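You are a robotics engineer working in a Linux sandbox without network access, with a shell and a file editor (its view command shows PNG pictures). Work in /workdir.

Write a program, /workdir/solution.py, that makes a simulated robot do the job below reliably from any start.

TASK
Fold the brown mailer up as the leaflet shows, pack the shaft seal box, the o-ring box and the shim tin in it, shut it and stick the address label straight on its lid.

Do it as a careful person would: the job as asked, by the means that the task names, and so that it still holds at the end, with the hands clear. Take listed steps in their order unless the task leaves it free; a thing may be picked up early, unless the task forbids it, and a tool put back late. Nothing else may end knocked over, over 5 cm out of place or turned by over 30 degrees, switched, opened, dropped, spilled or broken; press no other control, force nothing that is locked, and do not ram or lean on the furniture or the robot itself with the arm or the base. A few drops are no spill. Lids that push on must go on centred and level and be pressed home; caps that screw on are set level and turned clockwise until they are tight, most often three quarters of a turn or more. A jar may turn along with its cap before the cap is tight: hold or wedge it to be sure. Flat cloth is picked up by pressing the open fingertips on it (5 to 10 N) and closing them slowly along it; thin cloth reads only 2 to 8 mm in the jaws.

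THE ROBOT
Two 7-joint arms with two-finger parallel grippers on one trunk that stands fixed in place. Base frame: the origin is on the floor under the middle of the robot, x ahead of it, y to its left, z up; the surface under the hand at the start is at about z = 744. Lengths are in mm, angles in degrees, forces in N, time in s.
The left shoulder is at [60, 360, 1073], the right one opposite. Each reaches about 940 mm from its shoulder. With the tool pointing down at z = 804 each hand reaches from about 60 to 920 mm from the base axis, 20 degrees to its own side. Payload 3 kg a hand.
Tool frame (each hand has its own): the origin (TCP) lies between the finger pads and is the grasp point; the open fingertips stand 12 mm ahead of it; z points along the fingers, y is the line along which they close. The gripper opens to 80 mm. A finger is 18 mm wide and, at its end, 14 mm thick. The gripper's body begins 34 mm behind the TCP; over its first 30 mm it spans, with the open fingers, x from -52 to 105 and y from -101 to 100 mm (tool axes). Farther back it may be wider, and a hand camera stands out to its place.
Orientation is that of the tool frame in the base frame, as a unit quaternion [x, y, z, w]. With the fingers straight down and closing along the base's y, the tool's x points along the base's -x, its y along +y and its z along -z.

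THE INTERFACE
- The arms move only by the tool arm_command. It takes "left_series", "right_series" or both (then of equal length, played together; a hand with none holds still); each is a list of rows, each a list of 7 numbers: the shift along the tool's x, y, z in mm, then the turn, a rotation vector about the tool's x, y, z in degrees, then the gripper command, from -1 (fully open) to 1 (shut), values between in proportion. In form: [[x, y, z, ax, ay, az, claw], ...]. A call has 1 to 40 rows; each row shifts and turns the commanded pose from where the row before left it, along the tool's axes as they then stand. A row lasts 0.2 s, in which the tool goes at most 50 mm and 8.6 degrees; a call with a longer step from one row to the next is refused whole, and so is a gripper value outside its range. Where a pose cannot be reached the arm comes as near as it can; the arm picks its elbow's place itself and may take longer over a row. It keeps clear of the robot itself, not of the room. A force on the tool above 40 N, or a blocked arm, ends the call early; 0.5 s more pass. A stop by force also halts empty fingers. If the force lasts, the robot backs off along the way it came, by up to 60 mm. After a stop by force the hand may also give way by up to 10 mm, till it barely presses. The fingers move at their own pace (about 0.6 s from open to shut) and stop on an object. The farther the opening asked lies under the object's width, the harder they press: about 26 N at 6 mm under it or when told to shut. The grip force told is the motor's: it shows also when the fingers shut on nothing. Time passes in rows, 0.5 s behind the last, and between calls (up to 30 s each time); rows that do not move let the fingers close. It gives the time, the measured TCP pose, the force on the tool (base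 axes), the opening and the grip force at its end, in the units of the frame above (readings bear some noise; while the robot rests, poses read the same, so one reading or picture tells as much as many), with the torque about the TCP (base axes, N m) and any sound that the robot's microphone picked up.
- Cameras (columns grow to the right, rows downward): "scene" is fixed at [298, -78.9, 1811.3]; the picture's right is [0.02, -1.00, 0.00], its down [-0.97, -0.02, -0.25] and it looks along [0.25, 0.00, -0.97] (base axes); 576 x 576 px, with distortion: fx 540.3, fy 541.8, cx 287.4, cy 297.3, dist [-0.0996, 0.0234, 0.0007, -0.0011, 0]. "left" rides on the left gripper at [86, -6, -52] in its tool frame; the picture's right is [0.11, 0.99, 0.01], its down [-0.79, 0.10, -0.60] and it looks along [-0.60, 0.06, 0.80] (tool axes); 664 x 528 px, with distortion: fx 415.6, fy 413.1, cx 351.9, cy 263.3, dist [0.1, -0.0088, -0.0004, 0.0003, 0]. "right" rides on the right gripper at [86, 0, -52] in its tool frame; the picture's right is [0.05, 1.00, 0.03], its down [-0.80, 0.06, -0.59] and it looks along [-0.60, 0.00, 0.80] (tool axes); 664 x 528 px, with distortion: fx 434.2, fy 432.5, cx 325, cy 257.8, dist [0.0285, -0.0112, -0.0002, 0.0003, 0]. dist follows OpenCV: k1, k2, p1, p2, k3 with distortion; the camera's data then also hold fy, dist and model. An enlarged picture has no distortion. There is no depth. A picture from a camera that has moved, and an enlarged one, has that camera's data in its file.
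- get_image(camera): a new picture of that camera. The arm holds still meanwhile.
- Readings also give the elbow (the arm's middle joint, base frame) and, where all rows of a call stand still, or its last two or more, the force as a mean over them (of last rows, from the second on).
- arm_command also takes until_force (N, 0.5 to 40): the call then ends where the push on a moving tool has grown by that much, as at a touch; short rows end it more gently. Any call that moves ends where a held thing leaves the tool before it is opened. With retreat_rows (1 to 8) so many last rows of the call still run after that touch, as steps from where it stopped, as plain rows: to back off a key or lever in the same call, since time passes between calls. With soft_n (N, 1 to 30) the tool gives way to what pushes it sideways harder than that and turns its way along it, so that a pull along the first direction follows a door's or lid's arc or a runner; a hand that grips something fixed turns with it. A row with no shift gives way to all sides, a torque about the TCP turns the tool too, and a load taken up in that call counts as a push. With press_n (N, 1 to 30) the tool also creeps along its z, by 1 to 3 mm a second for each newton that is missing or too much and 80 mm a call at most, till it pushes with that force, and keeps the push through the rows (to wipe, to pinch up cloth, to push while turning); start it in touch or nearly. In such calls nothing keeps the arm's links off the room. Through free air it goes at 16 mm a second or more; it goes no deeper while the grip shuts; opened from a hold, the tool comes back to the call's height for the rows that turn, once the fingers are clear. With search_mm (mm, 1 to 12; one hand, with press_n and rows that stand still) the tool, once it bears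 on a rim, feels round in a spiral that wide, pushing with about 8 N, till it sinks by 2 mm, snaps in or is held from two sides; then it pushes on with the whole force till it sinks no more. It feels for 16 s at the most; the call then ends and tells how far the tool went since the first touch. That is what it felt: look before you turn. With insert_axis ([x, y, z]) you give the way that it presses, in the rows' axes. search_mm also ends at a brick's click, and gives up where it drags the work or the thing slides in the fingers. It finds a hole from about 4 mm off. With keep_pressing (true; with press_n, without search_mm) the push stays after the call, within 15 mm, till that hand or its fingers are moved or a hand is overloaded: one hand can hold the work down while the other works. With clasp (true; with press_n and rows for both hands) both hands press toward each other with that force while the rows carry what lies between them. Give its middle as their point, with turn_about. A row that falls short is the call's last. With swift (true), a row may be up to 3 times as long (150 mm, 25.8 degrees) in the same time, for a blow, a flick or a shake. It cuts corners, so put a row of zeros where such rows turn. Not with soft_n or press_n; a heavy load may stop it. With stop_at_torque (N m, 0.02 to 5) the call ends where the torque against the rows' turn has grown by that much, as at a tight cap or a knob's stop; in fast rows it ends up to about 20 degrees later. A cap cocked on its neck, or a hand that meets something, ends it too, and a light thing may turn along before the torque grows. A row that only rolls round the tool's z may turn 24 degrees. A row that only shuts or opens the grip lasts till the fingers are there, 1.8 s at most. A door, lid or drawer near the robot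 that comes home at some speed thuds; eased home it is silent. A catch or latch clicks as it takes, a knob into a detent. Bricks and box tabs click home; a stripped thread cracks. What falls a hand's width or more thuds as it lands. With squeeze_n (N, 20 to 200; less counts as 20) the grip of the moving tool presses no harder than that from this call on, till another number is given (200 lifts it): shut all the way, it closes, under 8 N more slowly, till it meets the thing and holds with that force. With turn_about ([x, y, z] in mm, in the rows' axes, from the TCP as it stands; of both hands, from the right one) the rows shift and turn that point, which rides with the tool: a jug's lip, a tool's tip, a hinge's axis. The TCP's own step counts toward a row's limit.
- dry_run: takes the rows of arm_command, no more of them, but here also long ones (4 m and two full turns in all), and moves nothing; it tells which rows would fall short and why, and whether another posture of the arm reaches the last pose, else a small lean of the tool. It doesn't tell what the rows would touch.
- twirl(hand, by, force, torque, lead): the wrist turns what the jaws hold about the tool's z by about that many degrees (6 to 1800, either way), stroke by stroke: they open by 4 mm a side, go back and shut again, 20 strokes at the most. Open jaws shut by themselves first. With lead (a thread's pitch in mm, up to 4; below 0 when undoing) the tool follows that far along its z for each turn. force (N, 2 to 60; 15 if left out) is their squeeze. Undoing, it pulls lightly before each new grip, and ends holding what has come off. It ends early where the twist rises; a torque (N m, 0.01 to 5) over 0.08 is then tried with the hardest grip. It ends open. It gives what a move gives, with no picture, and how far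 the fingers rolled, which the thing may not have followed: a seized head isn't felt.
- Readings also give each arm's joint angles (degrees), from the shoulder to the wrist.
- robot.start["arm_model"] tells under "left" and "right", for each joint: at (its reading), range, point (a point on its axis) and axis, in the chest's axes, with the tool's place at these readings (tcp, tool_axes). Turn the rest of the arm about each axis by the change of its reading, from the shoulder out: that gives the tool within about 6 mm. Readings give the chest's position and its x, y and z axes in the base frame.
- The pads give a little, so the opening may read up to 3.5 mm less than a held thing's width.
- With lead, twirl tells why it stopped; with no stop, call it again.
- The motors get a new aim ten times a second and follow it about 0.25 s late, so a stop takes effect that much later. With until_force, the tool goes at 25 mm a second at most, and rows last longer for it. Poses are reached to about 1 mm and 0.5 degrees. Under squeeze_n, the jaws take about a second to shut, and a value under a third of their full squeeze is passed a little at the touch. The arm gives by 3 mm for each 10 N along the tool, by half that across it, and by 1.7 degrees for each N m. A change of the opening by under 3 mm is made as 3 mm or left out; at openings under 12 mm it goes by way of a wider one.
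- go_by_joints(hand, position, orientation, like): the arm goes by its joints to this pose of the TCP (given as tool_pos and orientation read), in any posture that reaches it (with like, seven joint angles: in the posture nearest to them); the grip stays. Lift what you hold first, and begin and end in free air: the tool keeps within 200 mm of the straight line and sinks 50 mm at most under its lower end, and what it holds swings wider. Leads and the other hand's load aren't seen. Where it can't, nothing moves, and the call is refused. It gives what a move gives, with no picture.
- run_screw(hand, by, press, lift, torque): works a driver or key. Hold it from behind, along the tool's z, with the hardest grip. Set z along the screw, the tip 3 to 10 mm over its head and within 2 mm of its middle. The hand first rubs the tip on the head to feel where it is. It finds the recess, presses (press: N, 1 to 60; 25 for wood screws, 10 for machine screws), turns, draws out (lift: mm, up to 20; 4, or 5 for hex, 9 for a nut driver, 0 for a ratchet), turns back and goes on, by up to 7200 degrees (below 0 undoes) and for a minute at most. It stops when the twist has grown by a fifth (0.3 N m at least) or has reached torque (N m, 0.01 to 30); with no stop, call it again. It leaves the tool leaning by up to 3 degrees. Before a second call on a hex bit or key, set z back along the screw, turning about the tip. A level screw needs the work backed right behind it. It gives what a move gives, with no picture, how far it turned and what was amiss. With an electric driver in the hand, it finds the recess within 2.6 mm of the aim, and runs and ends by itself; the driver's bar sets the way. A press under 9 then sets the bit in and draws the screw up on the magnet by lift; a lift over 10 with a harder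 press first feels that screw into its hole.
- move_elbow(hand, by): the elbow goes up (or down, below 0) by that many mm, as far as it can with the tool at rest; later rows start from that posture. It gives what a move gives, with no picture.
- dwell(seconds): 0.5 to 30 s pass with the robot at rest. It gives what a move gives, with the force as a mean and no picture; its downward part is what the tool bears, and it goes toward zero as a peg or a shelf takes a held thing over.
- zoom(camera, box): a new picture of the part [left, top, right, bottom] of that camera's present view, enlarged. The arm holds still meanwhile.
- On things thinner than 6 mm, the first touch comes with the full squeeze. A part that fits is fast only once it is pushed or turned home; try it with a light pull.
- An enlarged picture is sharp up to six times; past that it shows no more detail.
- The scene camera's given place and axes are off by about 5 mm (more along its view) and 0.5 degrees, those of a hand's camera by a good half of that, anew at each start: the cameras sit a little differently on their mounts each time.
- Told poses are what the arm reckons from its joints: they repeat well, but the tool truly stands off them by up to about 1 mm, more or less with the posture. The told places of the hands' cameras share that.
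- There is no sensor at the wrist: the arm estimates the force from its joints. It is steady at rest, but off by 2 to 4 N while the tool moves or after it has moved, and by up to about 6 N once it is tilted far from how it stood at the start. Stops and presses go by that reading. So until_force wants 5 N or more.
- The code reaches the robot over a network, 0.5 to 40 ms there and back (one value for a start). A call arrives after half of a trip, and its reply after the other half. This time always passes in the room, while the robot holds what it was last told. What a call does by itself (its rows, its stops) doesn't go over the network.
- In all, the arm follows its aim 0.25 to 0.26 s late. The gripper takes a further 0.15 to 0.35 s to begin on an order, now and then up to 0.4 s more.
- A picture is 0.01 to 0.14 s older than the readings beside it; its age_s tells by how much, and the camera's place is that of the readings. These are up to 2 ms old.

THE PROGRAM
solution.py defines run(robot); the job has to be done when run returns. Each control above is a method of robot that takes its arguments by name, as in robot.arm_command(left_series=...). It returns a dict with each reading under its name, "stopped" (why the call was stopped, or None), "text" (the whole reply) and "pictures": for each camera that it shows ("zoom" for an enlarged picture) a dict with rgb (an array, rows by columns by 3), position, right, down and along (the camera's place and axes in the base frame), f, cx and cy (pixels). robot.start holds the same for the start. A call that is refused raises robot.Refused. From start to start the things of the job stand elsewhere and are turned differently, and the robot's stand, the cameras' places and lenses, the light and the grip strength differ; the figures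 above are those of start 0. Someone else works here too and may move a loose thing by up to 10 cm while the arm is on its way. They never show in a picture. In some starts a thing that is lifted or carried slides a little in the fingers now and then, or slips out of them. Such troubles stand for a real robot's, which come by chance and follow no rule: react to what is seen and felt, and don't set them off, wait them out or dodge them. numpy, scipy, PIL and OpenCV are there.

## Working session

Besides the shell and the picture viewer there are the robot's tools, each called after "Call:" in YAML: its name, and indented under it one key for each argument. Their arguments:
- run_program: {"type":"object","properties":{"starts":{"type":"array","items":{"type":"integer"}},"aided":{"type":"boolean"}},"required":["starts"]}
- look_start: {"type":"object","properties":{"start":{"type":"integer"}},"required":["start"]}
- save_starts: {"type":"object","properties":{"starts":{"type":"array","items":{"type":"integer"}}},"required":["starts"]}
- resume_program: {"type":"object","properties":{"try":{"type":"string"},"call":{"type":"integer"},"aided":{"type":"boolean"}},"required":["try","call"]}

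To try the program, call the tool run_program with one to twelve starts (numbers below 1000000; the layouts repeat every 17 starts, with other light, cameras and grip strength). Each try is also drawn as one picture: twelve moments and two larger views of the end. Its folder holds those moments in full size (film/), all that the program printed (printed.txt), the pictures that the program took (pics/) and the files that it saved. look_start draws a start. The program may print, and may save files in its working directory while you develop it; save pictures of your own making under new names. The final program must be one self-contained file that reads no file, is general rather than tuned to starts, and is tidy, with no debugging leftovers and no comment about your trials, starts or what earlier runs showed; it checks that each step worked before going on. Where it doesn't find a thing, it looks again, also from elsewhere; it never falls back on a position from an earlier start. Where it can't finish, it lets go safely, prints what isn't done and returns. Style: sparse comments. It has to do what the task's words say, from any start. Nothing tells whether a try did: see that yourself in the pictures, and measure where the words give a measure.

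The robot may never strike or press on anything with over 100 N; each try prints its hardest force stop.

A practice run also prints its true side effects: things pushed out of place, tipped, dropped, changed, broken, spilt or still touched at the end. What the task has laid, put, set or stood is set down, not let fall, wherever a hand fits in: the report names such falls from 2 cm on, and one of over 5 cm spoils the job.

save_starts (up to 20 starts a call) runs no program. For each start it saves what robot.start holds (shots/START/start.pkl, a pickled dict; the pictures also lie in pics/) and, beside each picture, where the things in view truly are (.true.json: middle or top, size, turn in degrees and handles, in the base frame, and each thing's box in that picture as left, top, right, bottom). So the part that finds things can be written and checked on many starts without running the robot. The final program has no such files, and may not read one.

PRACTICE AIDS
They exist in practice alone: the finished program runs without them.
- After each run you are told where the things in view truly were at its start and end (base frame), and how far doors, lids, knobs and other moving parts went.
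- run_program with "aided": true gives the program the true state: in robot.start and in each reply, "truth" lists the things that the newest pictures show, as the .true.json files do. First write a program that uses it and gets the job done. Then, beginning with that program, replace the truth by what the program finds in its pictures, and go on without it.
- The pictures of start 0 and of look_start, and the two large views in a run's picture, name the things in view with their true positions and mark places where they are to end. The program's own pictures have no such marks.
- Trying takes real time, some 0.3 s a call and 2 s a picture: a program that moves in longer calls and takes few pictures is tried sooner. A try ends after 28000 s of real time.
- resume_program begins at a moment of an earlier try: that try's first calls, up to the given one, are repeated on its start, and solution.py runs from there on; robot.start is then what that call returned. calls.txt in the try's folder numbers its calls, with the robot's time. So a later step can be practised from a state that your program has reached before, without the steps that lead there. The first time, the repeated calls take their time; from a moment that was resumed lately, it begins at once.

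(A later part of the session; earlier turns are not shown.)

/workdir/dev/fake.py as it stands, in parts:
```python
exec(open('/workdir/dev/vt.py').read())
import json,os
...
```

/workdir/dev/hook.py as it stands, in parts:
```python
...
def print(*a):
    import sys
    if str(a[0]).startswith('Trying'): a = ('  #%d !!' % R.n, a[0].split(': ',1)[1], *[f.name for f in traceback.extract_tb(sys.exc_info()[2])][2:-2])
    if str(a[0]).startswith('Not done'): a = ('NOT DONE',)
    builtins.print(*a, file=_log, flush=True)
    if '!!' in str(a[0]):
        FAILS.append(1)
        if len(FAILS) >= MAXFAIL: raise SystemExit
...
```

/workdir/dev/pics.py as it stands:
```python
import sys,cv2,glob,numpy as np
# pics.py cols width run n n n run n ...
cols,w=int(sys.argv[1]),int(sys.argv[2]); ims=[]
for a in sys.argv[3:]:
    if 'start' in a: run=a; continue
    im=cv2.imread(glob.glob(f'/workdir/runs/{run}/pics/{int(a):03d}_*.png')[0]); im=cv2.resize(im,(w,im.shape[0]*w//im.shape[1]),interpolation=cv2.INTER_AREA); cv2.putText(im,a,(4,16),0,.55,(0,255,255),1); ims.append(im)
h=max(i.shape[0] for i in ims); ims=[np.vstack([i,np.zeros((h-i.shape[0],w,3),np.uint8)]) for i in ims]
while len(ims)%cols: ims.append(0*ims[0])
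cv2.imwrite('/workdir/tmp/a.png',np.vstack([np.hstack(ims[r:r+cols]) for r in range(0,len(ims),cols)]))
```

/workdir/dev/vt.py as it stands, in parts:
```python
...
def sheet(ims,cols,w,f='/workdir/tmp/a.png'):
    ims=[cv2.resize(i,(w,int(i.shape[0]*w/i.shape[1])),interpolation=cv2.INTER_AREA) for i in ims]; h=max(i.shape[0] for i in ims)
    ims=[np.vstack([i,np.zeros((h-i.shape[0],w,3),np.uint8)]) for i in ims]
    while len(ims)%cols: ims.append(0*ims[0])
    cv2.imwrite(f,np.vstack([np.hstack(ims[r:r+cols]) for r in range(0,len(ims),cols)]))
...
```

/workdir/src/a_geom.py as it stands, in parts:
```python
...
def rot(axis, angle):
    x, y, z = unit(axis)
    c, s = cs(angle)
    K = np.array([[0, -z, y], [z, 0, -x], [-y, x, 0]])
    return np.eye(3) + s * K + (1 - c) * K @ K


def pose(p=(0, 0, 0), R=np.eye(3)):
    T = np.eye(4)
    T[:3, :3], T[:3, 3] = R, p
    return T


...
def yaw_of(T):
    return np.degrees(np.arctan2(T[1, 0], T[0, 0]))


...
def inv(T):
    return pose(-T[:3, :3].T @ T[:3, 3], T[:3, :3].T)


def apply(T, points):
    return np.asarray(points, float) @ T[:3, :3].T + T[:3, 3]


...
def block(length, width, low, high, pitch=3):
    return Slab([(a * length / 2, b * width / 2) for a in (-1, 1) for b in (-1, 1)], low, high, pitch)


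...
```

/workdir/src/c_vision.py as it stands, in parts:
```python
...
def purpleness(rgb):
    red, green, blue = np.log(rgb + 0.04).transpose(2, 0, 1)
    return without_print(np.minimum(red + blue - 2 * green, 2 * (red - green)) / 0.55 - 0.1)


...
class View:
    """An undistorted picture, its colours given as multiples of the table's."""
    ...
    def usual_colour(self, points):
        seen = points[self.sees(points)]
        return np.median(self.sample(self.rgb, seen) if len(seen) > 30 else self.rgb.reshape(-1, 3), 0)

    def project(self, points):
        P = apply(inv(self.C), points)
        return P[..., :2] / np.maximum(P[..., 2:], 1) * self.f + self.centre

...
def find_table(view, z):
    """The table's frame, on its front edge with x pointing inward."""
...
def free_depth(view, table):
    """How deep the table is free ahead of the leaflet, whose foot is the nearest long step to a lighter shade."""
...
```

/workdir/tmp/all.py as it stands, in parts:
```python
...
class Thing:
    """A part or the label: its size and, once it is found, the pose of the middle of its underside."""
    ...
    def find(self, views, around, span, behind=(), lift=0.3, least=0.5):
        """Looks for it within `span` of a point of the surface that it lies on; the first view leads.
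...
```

```bash
cd /workdir && cat src/e_bench.py
```

```text
# ---------------------------------------------------------------- the bench

class Thing:
    """A part or the label: its size and, once it is found, the pose of the middle of its underside."""

    def __init__(self, name, colour, size, spread, period):
        self.name, self.colour, self.spread, self.period = name, colour, spread, period
        self.size = self.usual = np.array(size, float)
        self.T = self.grip = None

    def outline(self, size, T):
        length, width, height = size
        if self.period:
            return [(block(length, width, 0, height), T)]
        return [(disc(0.87 * width, -0.2, 0), up(T, height))]

    def body(self):
        length, width, height = self.size
        return [(block(length, width, 0, height, 20) if self.period else disc(width, 0, height), self.T)]

    def find(self, views, around, span, behind=(), lift=0.3, least=0.5):
        """Looks for it within `span` of a point of the surface that it lies on; the first view leads.

        Tells the share of its outline that is seen, or 0 if that is nowhere above `least`.
        """
        top = self.size[2] * Z
        yaws = np.arange(0, self.period or 1, 10)
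        best = 0
        for score, guess in search(views[0], self.colour, self.outline(self.size, pose(-top)), around + top,
                                   span, yaws, 2, 8 if self.period else 4, 5):
            x, share, count = fit(views, self.colour, lambda x: self.outline(x[4:], level(*x[:4])),
                                  np.r_[guess[:3] - top, guess[3], self.usual], np.r_[9, 9, lift, 15, self.spread],
                                  (8, 5, 3, 2), behind)
            if score > 0.1 and count > 25 and share > max(best, least) and (np.abs(x[4:] - self.usual) < 10).all():
                best, self.T, self.size = share, level(*x[:4]), x[4:]
            if best > 0.75:
                break
        return best


class Bench:
    """What is known of the work place, and the ways to look at it and to get about in it."""

    MIDDLE, SPAN = np.array([580.0, 50, 0]), (420, 650)

    def __init__(self, robot):
        self.robot, self.arms = robot, Arms(robot)
        self.mounts = {camera: np.zeros(6) for camera in ("scene", *HANDS)}
        self.white = {}
        self.scene = View("scene", robot.start["pictures"]["scene"], np.zeros(6), np.zeros((0, 4)))
        self.z, self.M, self.table = 744.0, None, None
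        self.folds = {name: 0.0 for name in list(PANELS)[1:]}
        self.doubtful = {}  # the ranges of folds that may be far from where they were last seen
        self.parts = [Thing("shaft seal box", purpleness, (51, 51, 18), (3, 3, 0.7), 90),
                      Thing("o-ring box", greenness, (69, 45, 17), (4, 3, 0.7), 180),
                      Thing("shim tin", tinness, (47, 47, 17), (3, 3, 0.7), 0)]
        self.loose, self.carried = list(self.parts), None
        self.label = Thing("address label", paleness, (60, 85, 0.2), (0.7, 0.7, 0.001), 180)

    def mailer(self):
        return [] if self.M is None else mailer_body(self.M, self.folds)

    def part_bodies(self, but=None):
        return [slab for part in self.loose if part.T is not None and part is not but for slab in part.body()]

    def screens(self):
        return self.mailer() + [self.arms.fixtures["leaflet"]]

    def depth(self, points):
        return apply(inv(self.table), points)[..., 0]

    # Looking

    def view(self, camera, around=None, radius=290):
        if camera == "scene" and around is not None:
            uv = self.scene.project(around + radius * np.vstack([np.eye(3), -X, -Y]) * [1, 1, 0.7])
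            side = min(np.ptp(uv, axis=0).max() + 10, self.scene.size.min())
            corner = np.clip((uv.min(0) + uv.max(0) - side) / 2, 0, self.scene.size - side).astype(int)
            box = np.r_[corner, corner + int(side)].tolist()
            picture = self.robot.zoom(camera=camera, box=box)["pictures"]["zoom"]
        else:
            picture = self.robot.get_image(camera=camera)["pictures"][camera]
        view = View(camera, picture, self.mounts[camera], np.vstack([self.arms.balls(h)[0] for h in HANDS]))
        if camera in self.white:
            view.rgb /= self.white[camera]
        else:
            self.balance(view)
        return view

    def balance(self, view):
        bare = np.array([(x, y, self.z) for x in range(440, 740, 12) for y in range(-250, 600, 12)])
        colour = view.usual_colour(bare[~view.covered(self.mailer(), bare, True)])
        self.white[view.camera] = self.white.get(view.camera, 1) * colour
        view.rgb /= colour

    def overview(self):
        for h in HANDS:
            s = OUTWARD[h]
            self.travel(h, hand((480, 480 * s, 1070), (-0.8, 0.6 * s)))
        self.arms.move({h: [hand((200, 760 * s, 1070), (-0.34, 0.94 * s))] for h, s in OUTWARD.items()})
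        view = self.view("scene")
        self.arms.move({h: [hand((480, 480 * s, 1070), (-0.5, 0.87 * s))] for h, s in OUTWARD.items()})
        return view

    def search_mailer(self, view):
        (score, x), = search(view, brownness, mailer_body(pose(), self.folds), self.MIDDLE + (self.z + 1.5) * Z,
                             np.add(self.SPAN, 100), np.arange(-180, 180, 4), 5, 20)
        return level(*x) if score > 0.35 else None

    def fit_mailer(self, views, M, folds):
        names = list(self.folds)

        def build(x):
            return mailer_body(level(x[0], x[1], self.z + 1.5, x[2]), dict(zip(names, x[3:])))

        spread = [3 if abs(folds[name]) > 3 else 0.6 for name in names]
        x, share, count = fit(views, brownness, build, [*M[:2, 3], yaw_of(M), *folds.values()], [20, 20, 10, *spread],
                              behind=[*self.part_bodies(), *self.arms.fixtures.values()])
        return share * min(1, count / 80), level(x[0], x[1], self.z + 1.5, x[2]), dict(zip(names, x[3:]))

    def explain(self, views, M, folds, doubtful):
        """Fits the mailer with these folds, and again if other angles of the doubtful ones look likelier."""
        first = share, M, folds = self.fit_mailer(views, M, folds)
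        for name, (low, high) in doubtful.items():
            angle = scan(views, M, folds, name, np.r_[folds[name], np.arange(low, high, 4)])
            if abs(angle - folds[name]) > 5:
                folds = {**folds, name: angle}
        second = first if folds is first[2] else self.fit_mailer(views, M, folds)
        return second if second[0] > share - 0.015 else first

    def look(self, *mishaps):
        """Brings the mailer's pose and folds up to date; each mishap gives other folds that it may have."""
        views = [self.view(camera, apply(self.M, (0, 60, 0))) for camera in self.mounts]
        fits = [self.explain(views, self.M, {**self.folds, **other}, self.doubtful) for other in ({}, *mishaps)]
        if max(found[0] for found in fits) < 0.75:
            views.append(self.view("scene"))
            loose = {name: (angle - 40, angle + 41) for name, angle in self.folds.items() if abs(angle) > 3}
            for start in (fits[0][1], self.search_mailer(views[-1])):
                if start is not None:
                    fits.append(self.explain(views, start, self.folds, {**loose, **self.doubtful}))
        share, M, folds = max(fits, key=lambda found: found[0])
        require(share > 0.45, "the mailer is not seen as expected")
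        self.M, self.doubtful = M, {}
        self.folds.update(folds)

    def gaze(self, point, camera, lean, distance):
        """A hand pose from which its camera looks at the point."""
        return hand(point, camera, lean * unit(camera), (86 - 0.5 * distance, 0, 0.866 * distance - 52))

    def peer(self, h, point, camera, lean, distance):
        """A view of the point from a hand that leans about so, as far as that is easy."""
        changes = np.arange(-30, 31, 10)
        poses = np.array([self.gaze(point, camera, lean + change, distance) for change in changes])
        self.travel(h, poses[np.argmin(self.arms.strain({h: poses}, {h: 80})[0] + np.abs(changes) / 10)], 80)
        return self.view(h)

    def ready(self, h):
        centre = self.MIDDLE + self.z * Z if self.M is None else apply(self.M, (0, 40, 30))
        return self.gaze(np.r_[max(centre[0], 520), centre[1:]], (-0.2, OUTWARD[h]), 22, 500)

    def stand_back(self):
        for h in HANDS:
            self.travel(h, self.ready(h), 80)

    def survey(self):
        wide = self.overview()
        self.M = self.search_mailer(wide)
        for h in HANDS:
            if self.M is None:
                self.M = self.search_mailer(self.peer(h, self.MIDDLE + self.z * Z, (0, OUTWARD[h]), -10, 560))
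                self.travel(h, self.ready(h))
        require(self.M is not None, "the blank is not found")
        self.balance(wide)
        self.calibrate(wide)
        self.table = find_table(wide, self.z)
        foot = self.table @ pose(free_depth(wide, self.table) * X, rot(Y, -54))
        self.arms.fixtures["leaflet"] = (block(330, 1600, -20, 0, 200), foot @ pose(165 * X))
        self.bare = [wide, self.peer("left", (590, 490, self.z), (-0.7, 0.7), -25, 480)]
        self.stand_back()
        for part in self.parts:
            self.hunt(part, 0, self.bare)
        self.hunt(self.label, 75, [wide])
        ends = [wide.plan(self.label.T, np.arange(-40, 41, 5), way * np.arange(55, 90, 5))[0] for way in (1, -1)]
        if np.median(ends[0]) > np.median(ends[1]):
            self.label.T = self.label.T @ level(0, 0, 0, 180)
        self.note_feeder()
        self.first_places = [part.T for part in self.parts]

    def note_feeder(self):
        self.arms.fixtures["feeder"] = (block(122, 122, -75, 2, 50), self.label.T @ pose(39 * Y))
        self.arms.fixtures["label"] = (block(60, 85, -5, 2, 50), self.label.T)

    def calibrate(self, wide):
        """Feels the table's height and fits each camera's offset on its mount to views of the flat blank."""
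        centre = apply(self.M, (0, 60, 0))
        self.stand_back()
        views = [wide] + [self.view(camera, centre) for camera in self.mounts]
        for h, s in OUTWARD.items():
            for camera, lean, distance in (((-1, 0), -20, 380), ((0, s), -10, 280), ((0.9, 0.44 * s), -15, 340)):
                views.append(self.peer(h, centre, camera, lean, distance))
            self.travel(h, self.ready(h))

        def mounts(x):
            return dict(zip(self.mounts, x[4:].reshape(3, 6)))

        def adjust(M, leeway):
            x, share, _ = fit(views, brownness, lambda x: mailer_body(level(*x[:4]), {}),
                              np.r_[M[:3, 3], yaw_of(M), np.zeros(18)],
                              np.r_[20, 20, leeway, 10, np.repeat([6, 0.5, 3, 0.3, 3, 0.3], 3)], (20, 10, 4, 2, 2),
                              mounts=mounts)
            require(share > 0.8, "the views of the blank do not agree")
            self.M, self.mounts = level(*x[:4]), mounts(x)
            self.z = self.arms.table = x[2] - 1.5

        adjust(self.M, 20)
        spot = hand(apply(self.M, (0, 90, 1.5)), (-1, -1))
        self.travel("right", up(spot, 50), 0)
        rise = self.arms.feel({"right": spot})["right"]
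        self.arms.go("right", up(spot, 50), mm=10)
        self.travel("right", self.ready("right"), 80)
        adjust(up(self.M, rise), 0.05)

    def tour(self):
        """Views of all of the table, each taken only when it is asked for."""
        for h, x, y in (("left", -120, 300), ("left", 130, 300), ("left", 20, 0), ("right", -20, -320)):
            view = self.peer(h, self.MIDDLE + [x, y, self.z], (-1, OUTWARD[h]), -20, 400)
            self.travel(h, self.ready(h))
            yield view
        yield self.overview()

    def hunt(self, thing, height, views=()):
        """Looks for a thing in these views and then in new ones, until it is clearly seen."""
        middle, best = self.MIDDLE + (self.z + height) * Z, 0
        for view in itertools.chain(views, self.tour()):
            best = thing.find([view], middle, self.SPAN, self.screens(), least=max(best, 0.5)) or best
            if best > 0.75:
                break
        require(best, f"the {thing.name} is not found")

    # Getting about

    def travel(self, h, goal, gap=None, mm=45, tries=3):
        """Takes a hand to a pose in free air, round whatever is in the way."""
        arms, body = self.arms, self.mailer() + self.part_bodies()
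        gap = arms.gap[h] if gap is None else gap

        def escape():
            return (any(arms.unwind(h, T, body) for T in (arms.aim[h], shift(arms.aim[h], 40, 0, 120), self.ready(h)))
                    or arms.unwind(h, self.ready(h), body, stretch=45))

        if arms.chain[h].slack(arms.joints(h)) < 0:
            escape()
        start, ways = arms.aim[h], []
        lifts = [(0, 0), (0, 50), (50, 0), (50, 50), (0, 110), (110, 0)]
        lifts += [(z - np.array([start[2, 3], goal[2, 3]])).clip(0)
                  for z in (max(start[2, 3], goal[2, 3]), self.z + 170, self.z + 290)]
        for rise, fall in lifts:
            a, b = up(start, rise), up(goal, fall)
            ways += [[a, b, goal], [a, *arms.chain[h].curve(arms.joints(h), a, b), b, goal]]
        for rise, fall in lifts[-3:]:
            ways += [[shift(start, x, y * OUTWARD[h], rise), shift(goal, x, y * OUTWARD[h], fall), goal]
                     for x, y in ((60, 0), (-40, 80))]
        ways += [[self.ready(h), goal], [a, self.ready(h), b, goal]]
        ways = [[T for before, T in zip([start] + way, way) if not np.allclose(T, before)] or [goal] for way in ways]
        ways += [[back(start, 50)] + way for way in ways]
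        try:
            arms.go(h, arms.choose(h, ways, max(gap, arms.gap[h]), body), gap=gap, mm=mm)
        except OutOfReach:
            if tries == 1 or not escape():
                raise
            self.travel(h, goal, gap, mm, tries - 1)
        arms.swing_elbow(h, goal)
        arms.unwind(h, goal, body)

    def footprint(self, frames):
        """Points on the mailer at each of the frames. Once both sides stand, its lid needs room to swing back."""
        folds = {**self.folds, "lid": -80, "tuck": 70} if self.folds["rim", -1] > 75 else self.folds
        points = np.vstack([apply(T, slab.edge[::7]) for slab, T in mailer_body(pose(), folds)])
        return np.array([np.c_[apply(M, points), np.zeros(len(points))] for M in frames])

    def rate(self, places, moments):
        """How awkward the moments are with the mailer at each place; the worse places are only rated in part."""
        outline = self.footprint(places)
        floor = np.array([self.depth(apply(M, PANELS["floor"][3].corners)).min() for M in places])
        room = clearance(outline, self.arms.fixtures.values())
        cost = ((25 - room).clip(0) / 4) ** 2 + 6 * (8 - room).clip(0) + ((20 - floor).clip(0) / 6) ** 2
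        cost += 1.5 * sum(clearance(outline, part.body()) < 30 for part in self.loose)
        strain, pending = np.zeros(len(places)), np.ones((len(moments), len(places)), bool)
        while (due := pending & (cost + strain < (cost + strain).min() + 12)).any():
            k = due.sum(1).argmax()
            tools = {h: places[due[k]] @ T for h, T in moments[k][0].items()}
            strain[due[k]] = np.hypot(strain[due[k]], self.arms.strain(tools, moments[k][1])[0])
            pending[k] &= ~due[k]
        return cost + strain

    def best_place(self, moments, places=None):
        if places is None:
            places = [level(x, y, self.z + 1.5, yaw) for x in range(380, 640, 30) for y in range(-110, 340, 30)
                      for yaw in range(-120, -59, 15)] + [self.M]
        places = np.array(places)
        cost = self.rate(places, moments)
        cost += [np.linalg.norm(M[:3, 3] - self.M[:3, 3]) / 100 + (wrap(yaw_of(M) + 90) / 20) ** 2
                 + max(0, M[1, 3] - 220) / 12 - 2 * np.allclose(M, self.M) for M in places]
        return places[cost.argmin()], cost.min()

    def route(self, goal):
        """Poses along which the mailer slides to the goal, clear of the fixtures and on the table."""
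        middle = pose(50 * Y)
        a, b = (self.M @ middle)[:3, 3], (goal @ middle)[:3, 3]
        turn = wrap(yaw_of(goal) - yaw_of(self.M))
        best = (np.inf, None)
        for bulge in [(x, y, 0) for x in range(-90, 91, 30) for y in range(-60, 151, 30)]:
            length = np.linalg.norm(b - a) + 2 * np.linalg.norm(bulge)
            if 0.03 * length > best[0]:
                continue
            frames = [level(*(a + t * (b - a) + np.sin(np.pi * t) * np.array(bulge)),
                            yaw_of(self.M) + turn * t * t * (3 - 2 * t)) @ inv(middle)
                      for t in np.linspace(0, 1, 4 + int(length / 25 + abs(turn) / 6))]
            room = clearance(self.footprint(frames), self.arms.fixtures.values())
            wanted = np.minimum(min(35, room[-1]), room[0] + 4 * np.arange(len(room)))
            brink = 95 - self.depth([apply(M, 50 * Y) for M in frames]).min()
            cost = max(0, (wanted - room).max()) + max(0, brink) + 0.03 * length
            if cost < best[0]:
                best = (cost, frames)
        return np.array(best[1])

    # Handling the parts

    def above(self, T, rise):
        """Raises a pose of the left hand. Near its shoulder the hand also leans out, to spare the elbow."""
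        out = (apply(T, -200 * Z) - self.arms.chain["left"].points[0]) * [1, 1, 0]
        lean = np.clip((375 - np.linalg.norm(out)) / 3.3, 0, min(rise / 2.5, 20))
        return up(hinge(T[:3, 3], np.cross(Z, out), lean) @ T, rise)

    def grasp(self, part, leans):
        """The easiest grip on a part: its cost, the hand's pose, the part's width and the opening."""
        turns = {180: (0, 180), 90: (0, 90, 180, 270), 0: range(0, 360, 20)}[part.period]
        options = []
        choices = [(turn, lean) for turn in turns for lean in leans]
        tools = np.array([part.T @ hand((part.size[2] - 8) * Z, cs(turn), np.multiply(lean, cs(turn)))
                          for turn, lean in choices])
        strains = sum(self.arms.strain({"left": poses}, {"left": 80})[0]
                      for poses in (tools, [self.above(T, 80) for T in tools]))
        for (turn, lean), T, strain in zip(choices, tools, strains):
            width = part.size[0 if part.period and turn % 180 else 1]
            awkward = strain + abs(lean) - T[:3, 0] @ [-1.5, 1, 0]
            for play in (16, 9):
                room = clearance(hand_balls(T[None], width + play), self.mailer() + self.part_bodies(part))[0]
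                options.append((awkward + max(0, 6 - room) ** 2 - play / 4, T, width, min(80, width + play)))
        return min(options, key=lambda option: option[0])

    def pick(self, part, leans=(0,)):
        """Grips a part, unless the mailer leaves no room for the hand; tells whether it did."""
        arms, h, still = self.arms, "left", False
        self.travel("right", self.ready("right"), 80)
        for looks_left in (4, 3, 2, 1, 0):
            _, T, width, gap = self.grasp(part, leans)
            if clearance(hand_balls(np.array([T, self.above(T, 50)]), gap), self.mailer()).min() < -3:
                return False
            if still or not looks_left:
                break
            self.travel(h, self.above(T, 80), 80)
            was = part.T[:3, 3] * [1, 1, 0] + self.z * Z
            if part.find([self.view(h)], was, (170, 170), self.screens()):
                still = np.linalg.norm(part.T[:3, 3] - was) < 15
            else:
                self.hunt(part, 0)
        self.travel(h, self.above(T, 80), gap)
        arms.go(h, [self.above(T, 50), self.above(T, 20)])
        arms.go(h, T, mm=7, deg=3)
        arms.go(h, gap=0, rest=6, squeeze_n=20)
        require(abs(arms.width(h) + 1.5 - width) < 5, f"the {part.name} is not gripped")
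        self.carried, part.grip = part, inv(part.T) @ T
        return True

    def bring(self, way, **how):
        part, width = self.carried, self.arms.width("left")
        self.arms.go("left", way, **how)
        if self.arms.width("left") < width - 6:
            self.release()
            raise Slipped(f"the {part.name} slipped out")

    def release(self):
        self.arms.go("left", gap=self.arms.width("left") + 9, rest=3, squeeze_n=200)
        self.carried = None

    def set_down(self, goal):
        part = self.carried
        start, end = self.arms.aim["left"], goal @ part.grip
        swept = np.c_[np.linspace(start[:2, 3], end[:2, 3], 20), np.tile([self.z + 60, 45], (20, 1))]
        height = max(start[2, 3], end[2, 3] + (30 if clearance(swept[None], self.mailer())[0] > 0 else 90))
        self.bring([self.above(T, height - T[2, 3]) for T in (start, end)] + [up(end, 10)], mm=25)
        self.bring(up(end, 0.5), mm=4)
        self.release()
        part.T = goal
        self.arms.go("left", self.above(end, 70), mm=25)

    def make_room(self, balls, margin):
        """Moves the parts that lie near the balls to free spots on the left."""
        balls = balls.reshape(1, -1, 4)
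        unmoved, leans = list(self.loose), (0, 14, -14)
        while blocking := [part for part in unmoved if clearance(balls, part.body())[0] < margin]:
            part = min(blocking, key=lambda part: self.grasp(part, leans)[0])
            unmoved.remove(part)
            if self.pick(part, leans):
                self.set_down(self.free_spot(part, balls[0], margin))

    def free_spot(self, part, balls, margin):
        spots = np.array([(x, y, self.z) for x in range(320, 800, 20) for y in range(200, 600, 20)])
        spots = spots[self.depth(spots) > 75]
        rings = np.vstack([np.c_[r * np.transpose(cs(np.arange(0, 360, 20))), np.zeros(18)] for r in (35, 70)])
        patch = spots[:, None] + rings
        known = [(Slab([(-60, -60), (60, -60), (60, 60), (-60, 60)], 0, 30, 50), T) for T in self.first_places]
        free = np.zeros(patch.shape[:2], bool)
        for view in self.bare:
            tint = np.log(view.sample(view.rgb, patch))
            plain = (np.abs(tint[..., 1]) < 0.5) & (tint[..., 2] - tint[..., 0] < 0.15)
            free |= view.sees(patch) & (plain | view.covered(known, patch, True))
        cost = 150.0 * (~free).sum(1)
        around = np.c_[spots + 9 * Z, np.full(len(spots), 45)][:, None]
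        room = apart(around, balls[None, balls[:, 2] - balls[:, 3] < self.z + 20 + margin])
        cost += 20 * (margin + 5 - room).clip(0) - np.minimum(room, 140) - 0.3 * spots[:, 1]
        cost += 20 * (32 - clearance(around, self.part_bodies(part) + list(self.arms.fixtures.values()))).clip(0)
        cost += 0.3 * np.linalg.norm(spots - part.T[:3, 3], axis=1)
        carrying = [[pose(t * (spot - part.T[:3, 3])) @ self.arms.aim["left"] for spot in spots] for t in (0.5, 1)]
        for tools in (*carrying, [hand(spot + 50 * Z, (-1, 1)) for spot in spots]):
            cost += 10 * self.arms.strain({"left": tools}, {"left": 80})[0]
        return pose(spots[cost.argmin()], part.T[:3, :3])

    def clear_for(self, route, moments, margin=20):
        hands = [hand_balls((route[-1] @ T)[None], gaps[h])[0] for poses, gaps in moments for h, T in poses.items()]
        outline = self.footprint(route).reshape(-1, 4) + [0, 0, 0, margin - 15]
        shade = [(*apply(route[-1], (x, y, 0)), 100) for x in (-55, 55) for y in range(-20, 161, 45)]
        self.make_room(np.vstack([outline, shade, *hands]), 15)


class Crew:
    """Both hands at work on one side of the mailer: 1 for its right, -1 for its left."""

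    def __init__(self, bench, side):
        self.bench, self.side = bench, side
        self.hands = HANDS[::-side]
        self.held = None

    def play(self, script):
        for role, way, how in script:
            if role is None:
                self.bench.look()
                continue
            how = dict(how)
            frame = self.held if role == HOLDER and self.held is not None else self.bench.M
            way = None if way is None else frame @ mirrored(way, self.side)
            if how.pop("free", False):
                self.held = None
            if how.pop("far", False):
                self.bench.travel(self.hands[role], way[0], **how)
            else:
                self.bench.arms.go(self.hands[role], way, **how)

    def approach(self, grip):
        return key_moments([hold(back(grip, 50), gap=70)], self.side)

    def reach_cost(self, grip):
        return self.bench.rate(self.bench.M[None], self.approach(grip))[0]

    def take(self, grip, script, later=(), press=0, **bent):
        """Takes the mailer at grip() and carries it to where the script and some later moments are easiest."""
        bench, partner = self.bench, Crew(self.bench, -self.side)
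        if self.reach_cost(grip()) > partner.reach_cost(grip()) + 8:
            partner.take(grip, [], self.approach(grip()), **bent)
            partner.play(leave(partner.grip))
            bench.doubtful.update({name: (60, 95) for name in bent})
        moments = key_moments([hold(grip(), gap=0)] + script, self.side)
        place, _ = bench.best_place([*moments, *self.approach(grip()), *later])
        bench.clear_for(bench.route(place), moments)
        self.carry(grip, place)
        bench.folds.update(bent)
        self.play([hold(up(self.grip, -press)), LOOK])

    def carry(self, grip, place):
        bench, holder = self.bench, self.hands[HOLDER]
        self.rest(WORKER)
        self.play([hold(back(grip(), 50), gap=70, far=True), LOOK])
        self.grip, self.front = grip(), bench.folds["front"]
        self.play([hold([back(self.grip, 50), self.grip], mm=25), hold(gap=0, rest=3)])
        require(1 < bench.arms.width(holder) < 14, "the mailer's wall is not gripped")
        self.held = bench.M
        if np.abs(np.concatenate(step(bench.M, place))).max() > 5:
            tools = bench.route(place) @ mirrored(self.grip, self.side)
            bench.arms.go(holder, [*up(tools, 3), tools[-1]], mm=12, deg=3)
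            self.held = bench.M = place
            require(bench.arms.width(holder) > 1, "the mailer slipped out")
            self.rest(WORKER)

    def rest(self, role):
        self.bench.travel(self.hands[role], self.bench.ready(self.hands[role]), 80)

    @contextmanager
    def folding(self, expected, *mishaps):
        """Afterwards, stands back and measures the folds; `expected` gives each one's usual angle and its range."""
        try:
            yield
        finally:
            self.bench.doubtful.update({name: angles[1:] for name, angles in expected.items() if angles[1:]})
        self.bench.folds.update({name: angles[0] for name, angles in expected.items()})
        for role in (WORKER, HOLDER)[:1 if self.held is not None else 2]:
            self.rest(role)
        self.bench.look(*mishaps)
```

```bash
cd /workdir && cat src/c_vision.py
```

```text
# ---------------------------------------------------------------- vision

def brownness(rgb):
    red, green = np.log(rgb[..., 0] / rgb[..., 1]), np.log(rgb[..., 1] / rgb[..., 2])
    return np.clip(np.minimum(red + green, 3 * np.minimum(red, green) + 0.15) / 0.52, 0, 1)


def without_print(image):
    return cv2.morphologyEx(np.clip(image, 0, 1), cv2.MORPH_CLOSE, np.ones((13, 13)))


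def purpleness(rgb):
    red, green, blue = np.log(rgb + 0.04).transpose(2, 0, 1)
    return without_print(np.minimum(red + blue - 2 * green, 2 * (red - green)) / 0.55 - 0.1)


def greenness(rgb):
    red, green, blue = np.log(rgb + 0.04).transpose(2, 0, 1)
    return without_print(np.minimum(green - red, 2 * (green - blue)) / 0.5 - 0.1)


def paleness(rgb):
    return np.clip(rgb[..., 0], 0, 1.6)


def whiteness(rgb):
    return np.clip(rgb.min(-1), 0, 1.6)


def tinness(rgb):
    """High on the tin's cream top, low on its blue rim."""
    return 3 * np.clip(np.log(rgb[..., 0] / rgb[..., 2]), -0.2, 0.08) + 0.55 * np.clip(rgb[..., 2], 0.6, 1.1)


class View:
    """An undistorted picture, its colours given as multiples of the table's."""

    def __init__(self, camera, picture, mount, balls):
        self.camera, self.balls = camera, balls
        axes = np.column_stack([picture[k] for k in ("right", "down", "along")])
        self.told = pose(picture["position"], Rotation.from_matrix(axes).as_matrix())
        self.C = self.told @ nudge(mount)
        self.f = np.array([picture["f"], picture.get("fy", picture["f"])])
        self.centre = np.array([picture["cx"], picture["cy"]])
        rgb = np.asarray(picture["rgb"], np.float32) + 4
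        self.size = np.array(rgb.shape[1::-1])
        if picture.get("dist") is not None:
            K = np.array([[self.f[0], 0, self.centre[0]], [0, self.f[1], self.centre[1]], [0, 0, 1]])
            maps = cv2.initUndistortRectifyMap(K, np.array(picture["dist"]), None, K, rgb.shape[1::-1], cv2.CV_32F)
            rgb = cv2.remap(rgb, *maps, cv2.INTER_LINEAR, borderMode=cv2.BORDER_REPLICATE)
        self.rgb = cv2.GaussianBlur(rgb, (0, 0), 0.6)

    def usual_colour(self, points):
        seen = points[self.sees(points)]
        return np.median(self.sample(self.rgb, seen) if len(seen) > 30 else self.rgb.reshape(-1, 3), 0)

    def project(self, points):
        P = apply(inv(self.C), points)
        return P[..., :2] / np.maximum(P[..., 2:], 1) * self.f + self.centre

    def sample(self, image, points):
        uv = self.project(points).astype(np.float32)
        out = cv2.remap(image, uv.reshape(len(uv), -1, 2), None, cv2.INTER_LINEAR, borderMode=cv2.BORDER_REPLICATE)
        return out.reshape(uv.shape[:-1] + image.shape[2:])

    def sees(self, points):
        """Which points lie in the picture and are not hidden by the robot."""
        uv = self.project(points)
        rays = unit(points - self.C[:3, 3])
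        balls = self.balls[:, :3] - self.C[:3, 3]
        tangent = (balls ** 2).sum(1) - (self.balls[:, 3] + 3) ** 2
        hidden = rays @ balls[tangent > 0].T > np.sqrt(tangent[tangent > 0])
        return ((uv > 8) & (uv < self.size - 9)).all(-1) & ~hidden.any(-1)

    def plan(self, frame, xs, ys):
        """The picture laid on a plane, indexed by x and y, and where it is seen."""
        grid = apply(frame, np.stack(np.meshgrid(xs, ys, [0], indexing="ij"), -1)[:, :, 0])
        return self.sample(self.rgb, grid), self.sees(grid)

    def contour(self, body):
        """Points on each slab's outline in this view: the slab's number, the point, the way out."""
        eye, rows = self.C[:3, 3], []
        for k, (slab, T) in enumerate(body):
            sight = apply(inv(T), eye) - slab.edge
            on = (sight * slab.side).sum(1) * (sight * slab.face).sum(1) < 0
            out = unit(np.cross(np.cross(slab.side[on], slab.face[on]), sight[on]))
            out *= np.sign((out * (slab.side + slab.face)[on]).sum(1))[:, None]
            rows.append((np.full(on.sum(), k), apply(T, slab.edge[on]), out @ T[:3, :3].T))
        index, points, out = map(np.concatenate, zip(*rows))
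        seen = self.sees(points)
        return index[seen], points[seen], out[seen]

    def covered(self, body, points, through=False):
        """Which points lie behind the body; with `through`, also those in front of it."""
        eye = self.C[:3, 3]
        if through:
            points = eye + 5 * (points - eye)
        hidden = np.zeros(points.shape[:-1], bool)
        for slab, T in body:
            hidden |= slab.hides(apply(inv(T), eye), apply(inv(T), points))
        return hidden

    def edges(self, body, image, reach, behind=()):
        """How far outside the body's outline the image steps down, point by point."""
        index, points, out = self.contour(body)
        free = ~self.covered(body, points + 0.3 * out, True) & ~self.covered(body, points + 4 * out, True)
        free &= ~self.covered(behind, points)
        index, points, out = index[free], points[free], out[free]
        pixel = np.linalg.norm(points - self.C[:3, 3], axis=1) / self.f[0]
        if not len(points):
            return index, points, out, pixel, pixel, pixel
        n = int(min(reach / np.median(pixel), 60)) + 4
        offsets = np.arange(-n, n + 1) * pixel[:, None]
        profile = self.sample(image, points[:, None] + offsets[..., None] * out[:, None])
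        drop = (profile[:, :-4] + profile[:, 1:-3] - profile[:, 3:-1] - profile[:, 4:]) / 2
        best = 1 + (drop * (1 - 0.4 * np.abs(np.linspace(-1, 1, 2 * n - 3))))[:, 1:-1].argmax(1)
        a, b, c = (drop[np.arange(len(best)), best + i] for i in (-1, 0, 1))
        found = best + 2 - n + np.clip((c - a) / np.maximum(4 * b - 2 * a - 2 * c, 1e-6), -1, 1)
        return index, points, out, found * pixel, b, pixel


def fit(views, colour, build, guess, spread, reaches=(12, 6, 3, 2), behind=(), mounts=None):
    """Moves the body build(x) onto its outline in the views.

    Gives x, the share of the outline that was found where it should be, and the outline's seen points.
    With mounts(x), the cameras' own offsets are fitted too.
    """
    guess, spread = np.array(guess, float), np.array(spread, float)
    images = [colour(view.rgb) for view in views]

    def cameras(x):
        return [view.told @ nudge(mounts(x)[view.camera]) if mounts else view.C for view in views]

    def scaled(body):
        return np.array([T * np.r_[slab.corners.max(0) - slab.corners.min(0), 1] for slab, T in body])

    def residuals(x):
        frames = scaled(build(x))
        return np.concatenate([np.einsum("ni,nij,nj->n", plane @ inv(C), frames[index], local)
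                               for C, (index, local, plane) in zip(cameras(x), marks)])

    x = guess.copy()
    for reach in reaches:
        body, marks, strength, noise = build(x), [], [], []
        inverse = np.linalg.inv(scaled(body))
        for view, image, view.C in zip(views, images, cameras(x)):
            index, points, out, offset, drop, pixel = view.edges(body, image, reach, behind)
            local = np.einsum("nij,nj->ni", inverse[index], np.c_[points, np.ones(len(points))])
            marks.append((index, local, np.c_[out, -(out * points).sum(1) - offset] @ view.C))
            strength.append(np.clip((drop - 0.1) / 0.2, 0, 1))
            noise.append(0.5 + 0.5 * pixel)
        strength, noise = np.concatenate(strength), np.concatenate(noise)
        if len(noise) < 12:
            return guess, 0.0, 0
        r = residuals(x)
        J = np.transpose([(residuals(x + 0.01 * e) - r) / 0.01 for e in np.eye(len(x))])
        change = np.zeros(len(x))
        for scale in (reach, reach / 2, reach / 4, reach / 4):
            w = strength / (2 * noise) ** 2 / (1 + ((r + J @ change) / np.maximum(scale, noise)) ** 2) ** 2
            change = np.linalg.solve(J.T * w @ J + np.diag(spread ** -2), (guess - x) / spread ** 2 - J.T * w @ r)
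        x += change
    return x, np.mean((strength > 0.3) & (np.abs(r + J @ change) < 1 + noise)), len(noise)


def search(view, colour, body, around, span, yaws, mm, margin, count=1):
    """The likeliest level poses of a body within `span` of a point, with their scores, best first."""
    xs, ys = (np.arange(-v, v, mm) for v in span)
    rgb, seen = view.plan(pose(around), xs, ys)
    image = np.where(seen, colour(rgb) - 0.5, 0).astype(np.float32)
    eye, scores = view.C[:3, 3] - around, []
    for yaw in yaws:
        shadows = [apply(level(0, 0, 0, yaw) @ T, slab.corners) - eye for slab, T in body]
        shadows = [(eye - P * eye[2] / P[:, 2:])[:, [1, 0]] / mm for P in shadows]
        n = int(np.abs(np.vstack(shadows)).max() + margin / mm) + 2
        mask = np.ones((2 * n + 1, 2 * n + 1), np.uint8)
        for P in shadows:
            cv2.fillConvexPoly(mask, cv2.convexHull(np.round(8 * (P + n)).astype(np.int32)), 0, shift=3)
        inside = cv2.dilate(mask, None) == 0
        ring = (mask > 0) & (cv2.distanceTransform(mask, cv2.DIST_L2, 3) <= margin / mm)
        scores.append(cv2.filter2D(image, -1, inside / inside.sum() - ring / ring.sum(),
                                   borderType=cv2.BORDER_CONSTANT))
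    best, which, found = np.max(scores, 0), np.argmax(scores, 0), []
    for _ in range(count):
        i, j = np.unravel_index(best.argmax(), best.shape)
        found.append((float(best[i, j]), np.r_[around + [xs[i], ys[j], 0], yaws[which[i, j]]]))
        cv2.circle(best, (int(j), int(i)), int(30 / mm), -1, -1)
    return found


def find_table(view, z):
    """The table's frame, on its front edge with x pointing inward."""
    xs, ys, lines = np.arange(190, 520, 2), np.arange(-142, 560, 8), []
    for yaw in np.arange(-25, 25.1, 0.5):
        rgb, seen = view.plan(level(0, 0, z, yaw), xs, ys)
        seen &= np.subtract.outer(xs * cs(yaw)[0], ys * cs(yaw)[1]) > 190
        shade = np.log(rgb) @ [[0.33, 2, 1], [0.33, -2, 1], [0.33, 0, -2]]
        rise = np.clip(shade[3:] - shade[:-3], -0.08, 0.08) * (seen[3:] & seen[:-3])[..., None]
        front = np.linalg.norm(rise.mean(1), axis=1)
        lines.append((front.max(), yaw, front))
    top, yaw, front = max(lines, key=lambda line: line[0])
    near = np.flatnonzero((front > 0.6 * top) & (np.abs(xs[3:] - xs[3 + front.argmax()]) < 25))
    return level(0, 0, z, yaw) @ pose(xs[near[-1]] * X)


def free_depth(view, table):
    """How deep the table is free ahead of the leaflet, whose foot is the nearest long step to a lighter shade."""
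    xs, ys, lines = np.arange(300, 800, 2), np.arange(-600, 600, 8), []
    for yaw in np.arange(-10, 10.1, 0.5):
        rgb, seen = view.plan(table @ level(0, 0, 0, yaw), xs, ys)
        seen &= cv2.dilate(brownness(rgb), np.ones((7, 1))) < 0.5
        light = np.log(rgb.min(-1))
        rise = cv2.blur(np.clip(light[3:] - light[:-3], 0, 0.2) * (seen[3:] & seen[:-3]), (45, 1))
        c, s = cs(yaw)
        lines.append(np.c_[rise.max(1), xs[3:] * c - ys[rise.argmax(1)] * s])
    strength, depth = np.vstack(lines).T
    nearest = depth[strength > 0.6 * strength.max()].min()
    return depth[np.argmax(strength * (depth < nearest + 30))] - 28


def scan(views, M, folds, name, angles):
    """The angle at which one fold, with all that hangs on it, best explains the pictures."""
    moving = [name]
    for other, panel in PANELS.items():
        if panel[0] in moving:
            moving.append(other)
    scores = np.zeros(len(angles))
    for i, angle in enumerate(angles):
        body = mailer_body(M, {**folds, name: angle})
        for view in views:
            _, points, out = view.contour([part for part, other in zip(body, PANELS) if other in moving])
            if len(points):
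                rgb = view.sample(view.rgb, points[:, None] + np.arange(-4.5, 5, 1.5)[:, None] * out[:, None])
                contrast = np.abs(np.log(rgb[:, 3:-1] / rgb[:, 1:-3])).max((1, 2))
                shown, free = ~view.covered(body, points + 0.5 * out), ~view.covered(body, points + 4 * out, True)
                brown = brownness(rgb) > 0.45
                scores[i] += (shown * (np.clip(contrast / 0.25, 0, 1) - 0.5)).sum()
                scores[i] -= 1.5 * (~brown[:, :3].any(1) | free & brown[:, -2:].all(1)).sum()
    return float(angles[np.argmax(scores - 0.05 * np.abs(angles - folds[name]))])
```

```bash
cd /workdir && python3 dev/pics.py 3 560 104_start220 21 60 67 76 81 87 && cat dev/vt.py dev/shot.py; ls dev tmp | head -120
```

```text
import sys,pickle,glob,time
src=''.join(open(f).read() for f in sorted(glob.glob('/workdir/src/*.py')))
exec(compile(src,'/workdir/tmp/all.py','exec')); open('/workdir/tmp/all.py','w').write(src)
np.set_printoptions(precision=1,suppress=True,linewidth=220)
def overlay(v,body,col=(0,0,255),im=None,vis=True):
    if im is None: im=np.clip(v.rgb*130,0,255).astype(np.uint8)[...,::-1].copy()
    i,p,o=v.contour(body)
    if vis and len(p): p=p[~v.covered(body,p+0.5*o)]
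    for u in v.project(p): cv2.circle(im,(int(u[0]*16),int(u[1]*16)),14,col,-1,cv2.LINE_AA,4)
    return im
def sheet(ims,cols,w,f='/workdir/tmp/a.png'):
    ims=[cv2.resize(i,(w,int(i.shape[0]*w/i.shape[1])),interpolation=cv2.INTER_AREA) for i in ims]; h=max(i.shape[0] for i in ims)
    ims=[np.vstack([i,np.zeros((h-i.shape[0],w,3),np.uint8)]) for i in ims]
    while len(ims)%cols: ims.append(0*ims[0])
    cv2.imwrite(f,np.vstack([np.hstack(ims[r:r+cols]) for r in range(0,len(ims),cols)]))
import json
def run_views(run):
    d=pickle.load(open(f'/workdir/runs/{run}/looks.pkl','rb'))
    fs=sorted((f for f in glob.glob(f'/workdir/runs/{run}/pics/*.png') if '/000_' not in f), key=lambda f:int(f.split('/')[-1].split('_')[0]))
    fs=fs[len(fs)-len(d['views']):]
    class L(dict):
        def __missing__(s,n):
            for v,f in zip(d['views'],fs):
                if v['n']==n:
                    p=json.load(open(f[:-3]+'json')); p['rgb']=cv2.imread(f)[...,::-1]
                    w=View(v['camera'],p,v['mount'],v['balls']); w.rgb/=v['white']; w.file=f; w.n=n; w.truth=v.get('truth'); return w
    return L(),d
def state(run,i): return pickle.load(open(f'/workdir/runs/{run}/state_{i}.pkl','rb'))
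exec(open('/workdir/dev/fake.py').read())
SHOTS=sorted(int(x) for x in os.listdir('/workdir/shots'))
def shot(i):
    """bench with truth mailer pose, balanced start views, truth"""
    r=Fake(); r.start=pickle.load(open(f'/workdir/shots/{i}/start.pkl','rb')); r.get_image=lambda camera:r.start
    b=Bench(r); T={}
    for f in glob.glob(f'/workdir/shots/{i}/pics/*.true.json'): T.update({t['name']:t for t in json.load(open(f))['things']})
    T={**truth_of(i%17),**T}; m=T['brown mailer']; b.M=level(*m['centre'],m['yaw']); b.z=m['centre'][2]-1.5
    return b,{c:b.view(c) for c in b.mounts},T
dev:
b.sh
bad.sh
build.py
dbg.py
e1.py
e10.py
e11.py
e12.py
e13.py
e14_label.py
e15_label.py
e2.py
e3.py
e4.py
e5.py
e6.py
e7.py
e8.py
e9.py
ed
ed.py
ends.py
f1.py
f2.py
f3.py
fake.py
hook.py
kall.sh
kin.py
last.sh
lib0.py
lib1.py
lock.sh
model.py
mont.py
mv.sh
pics.py
q.py
rect.py
rep.py
shot.py
shut.py
tilt.py
vis0.py
vt.py

tmp:
a.png
all.py
b.png
c1.py
c2.py
col.pkl
drift.py
e.py
ends_103.png
f0.pkl
f1.pkl
final_103.py
g.py
k1.txt
k1_old.txt
k2.txt
k2_old.txt
kall.txt
l.py
layouts.png
m.png
m.py
o1
o2
off.py
pre.py
r.py
src_before_095
t1.py
t10.py
t2.py
t3.py
t4.py
t5.py
t6.py
t7.py
t8.py
t9.py
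w2.py
why.py
x1.py
x2.py
x3.py
```

View /workdir/tmp/a.png

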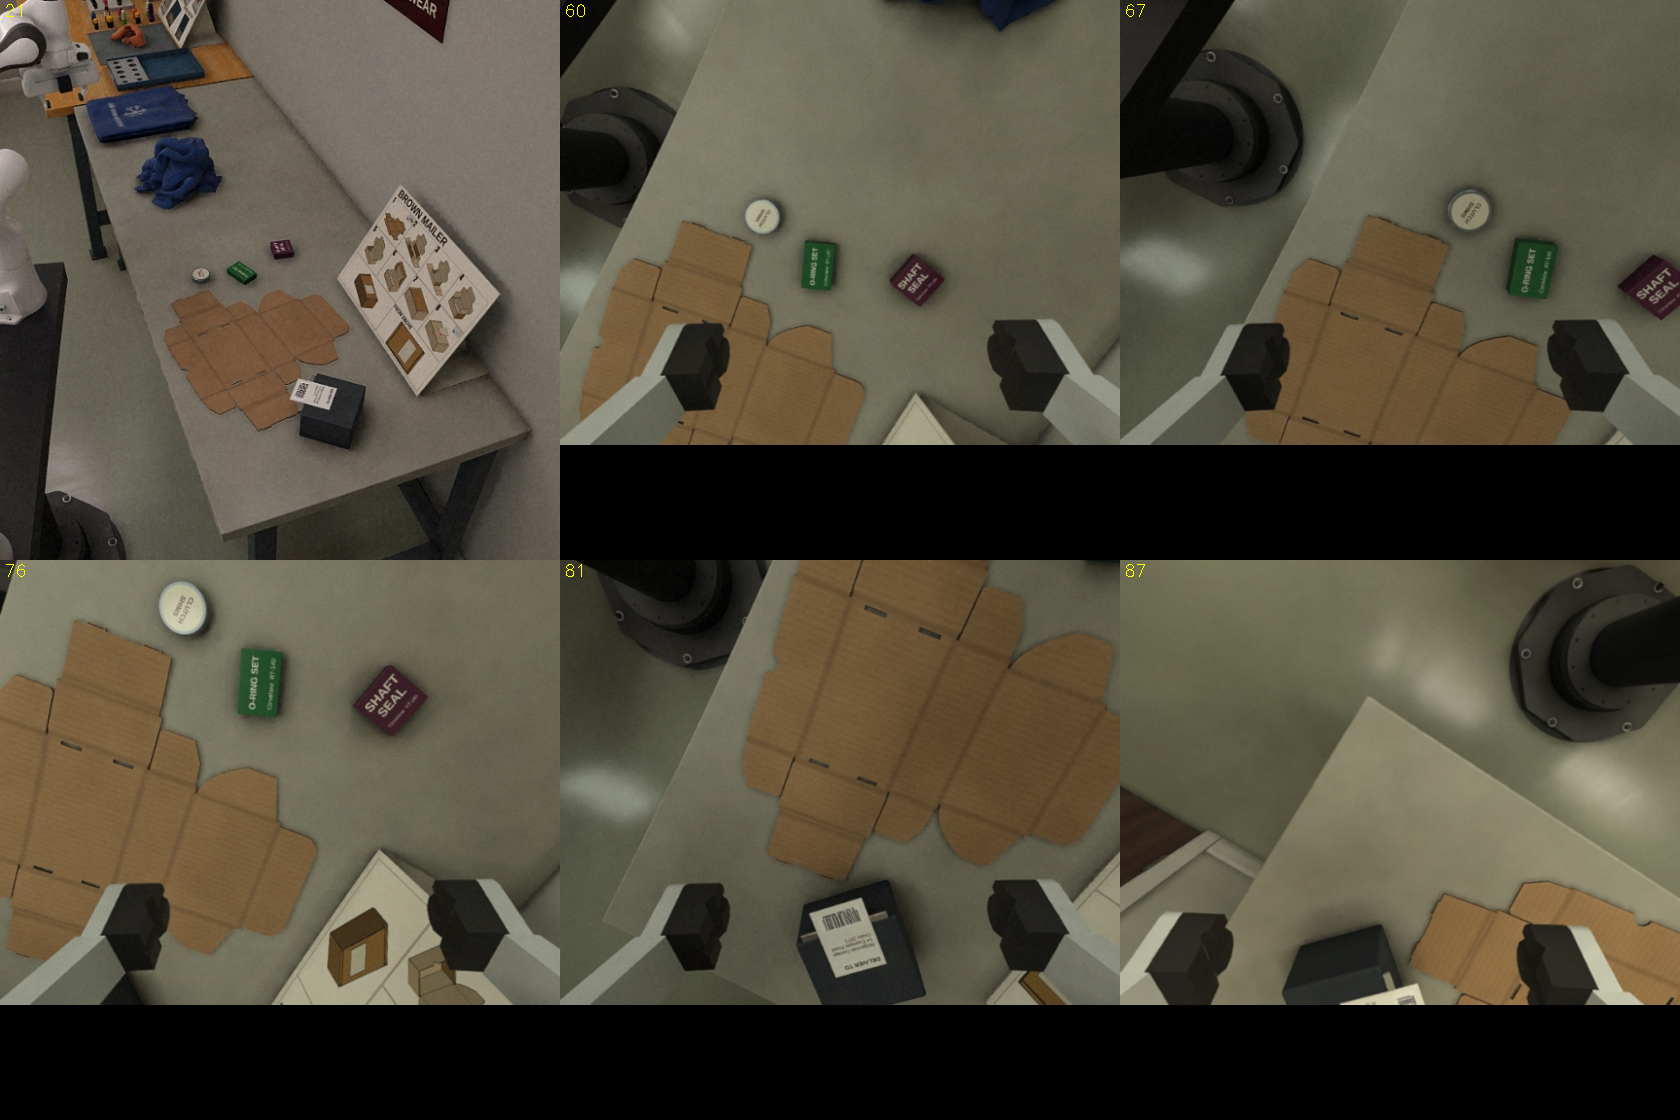

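```bash
cd /workdir && cat > tmp/s220.py <<'EOF'
exec(open('/workdir/dev/vt.py').read())
def load(n,cam):
    f=f'/workdir/runs/104_start220/pics/{n:03d}_{cam}.png'
    p=json.load(open(f[:-3]+'json')); p['rgb']=cv2.imread(f)[...,::-1]
    v=View(cam,p,np.zeros(6),np.zeros((0,4)))
    return v
z=741.
bare = np.array([(x, y, z) for x in range(440, 740, 12) for y in range(450, 700, 12)])
vs=[load(21,'scene'),load(60,'left'),load(76,'left')]
for v in vs: v.rgb/=v.usual_colour(bare)
wide=vs[0]
table=find_table(wide,z); d=free_depth(wide,table)
print('table',table[:3,3],yaw_of(table),'free',d, 'box depth', apply(inv(table),np.array([753,467,750.])))
foot = table @ pose(d * X, rot(Y, -54))
leaf=(block(330, 1600, -20, 0, 200), foot @ pose(165 * X))
ims=[]
for v in vs:
    for behind in ([leaf],[]):
        t=Thing("shaft seal box", purpleness, (51, 51, 18), (3, 3, 0.7), 90)
        s=t.find([v],np.array([580,50,z]),(420,650),behind)
        print(v.camera,len(behind),s,None if t.T is None else (t.T[:3,3],yaw_of(t.T),t.size))
    im=np.clip(v.rgb*130,0,255).astype(np.uint8)[...,::-1].copy()
    for y in range(-800,800,10):
        for x,c in ((0,(0,255,0)),(d,(0,0,255))):
            u=v.project(apply(table,np.array([x,y,0.]))); cv2.circle(im,(int(u[0]),int(u[1])),1,c,-1)
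    ims.append(im)
    ims.append(cv2.cvtColor((purpleness(v.rgb)*255).astype(np.uint8),cv2.COLOR_GRAY2BGR))
sheet(ims[::2]+ims[1::2],3,560)
EOF
OMP_NUM_THREADS=1 python3 tmp/s220.py; grep -n "leaflet\|screens()" src/*.py
```

```text
table [422.9  97.6 741. ] 13.0 free 369.9865578888741 box depth [404.8 285.6   9. ]
scene 1 0 None
scene 0 1.0 (array([758.5, 490.4, 741. ]), np.float64(5.240295690773174), array([52.2, 51.7, 18.1]))
left 1 0 None
left 0 1.0 (array([752.4, 465.1, 741. ]), np.float64(5.152682029106269), array([52.6, 52.6, 18.1]))
left 1 0 None
left 0 1.0 (array([752.1, 464.5, 741. ]), np.float64(4.95833177090846), array([52.6, 52.7, 18.1]))
src/c_vision.py:208:    """How deep the table is free ahead of the leaflet, whose foot is the nearest long step to a lighter shade."""
src/e_bench.py:69:        return self.mailer() + [self.arms.fixtures["leaflet"]]
src/e_bench.py:179:        self.arms.fixtures["leaflet"] = (block(330, 1600, -20, 0, 200), foot @ pose(165 * X))
src/e_bench.py:237:            best = thing.find([view], middle, self.SPAN, self.screens(), least=max(best, 0.5)) or best
src/e_bench.py:366:            if part.find([self.view(h)], was, (170, 170), self.screens()):
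```

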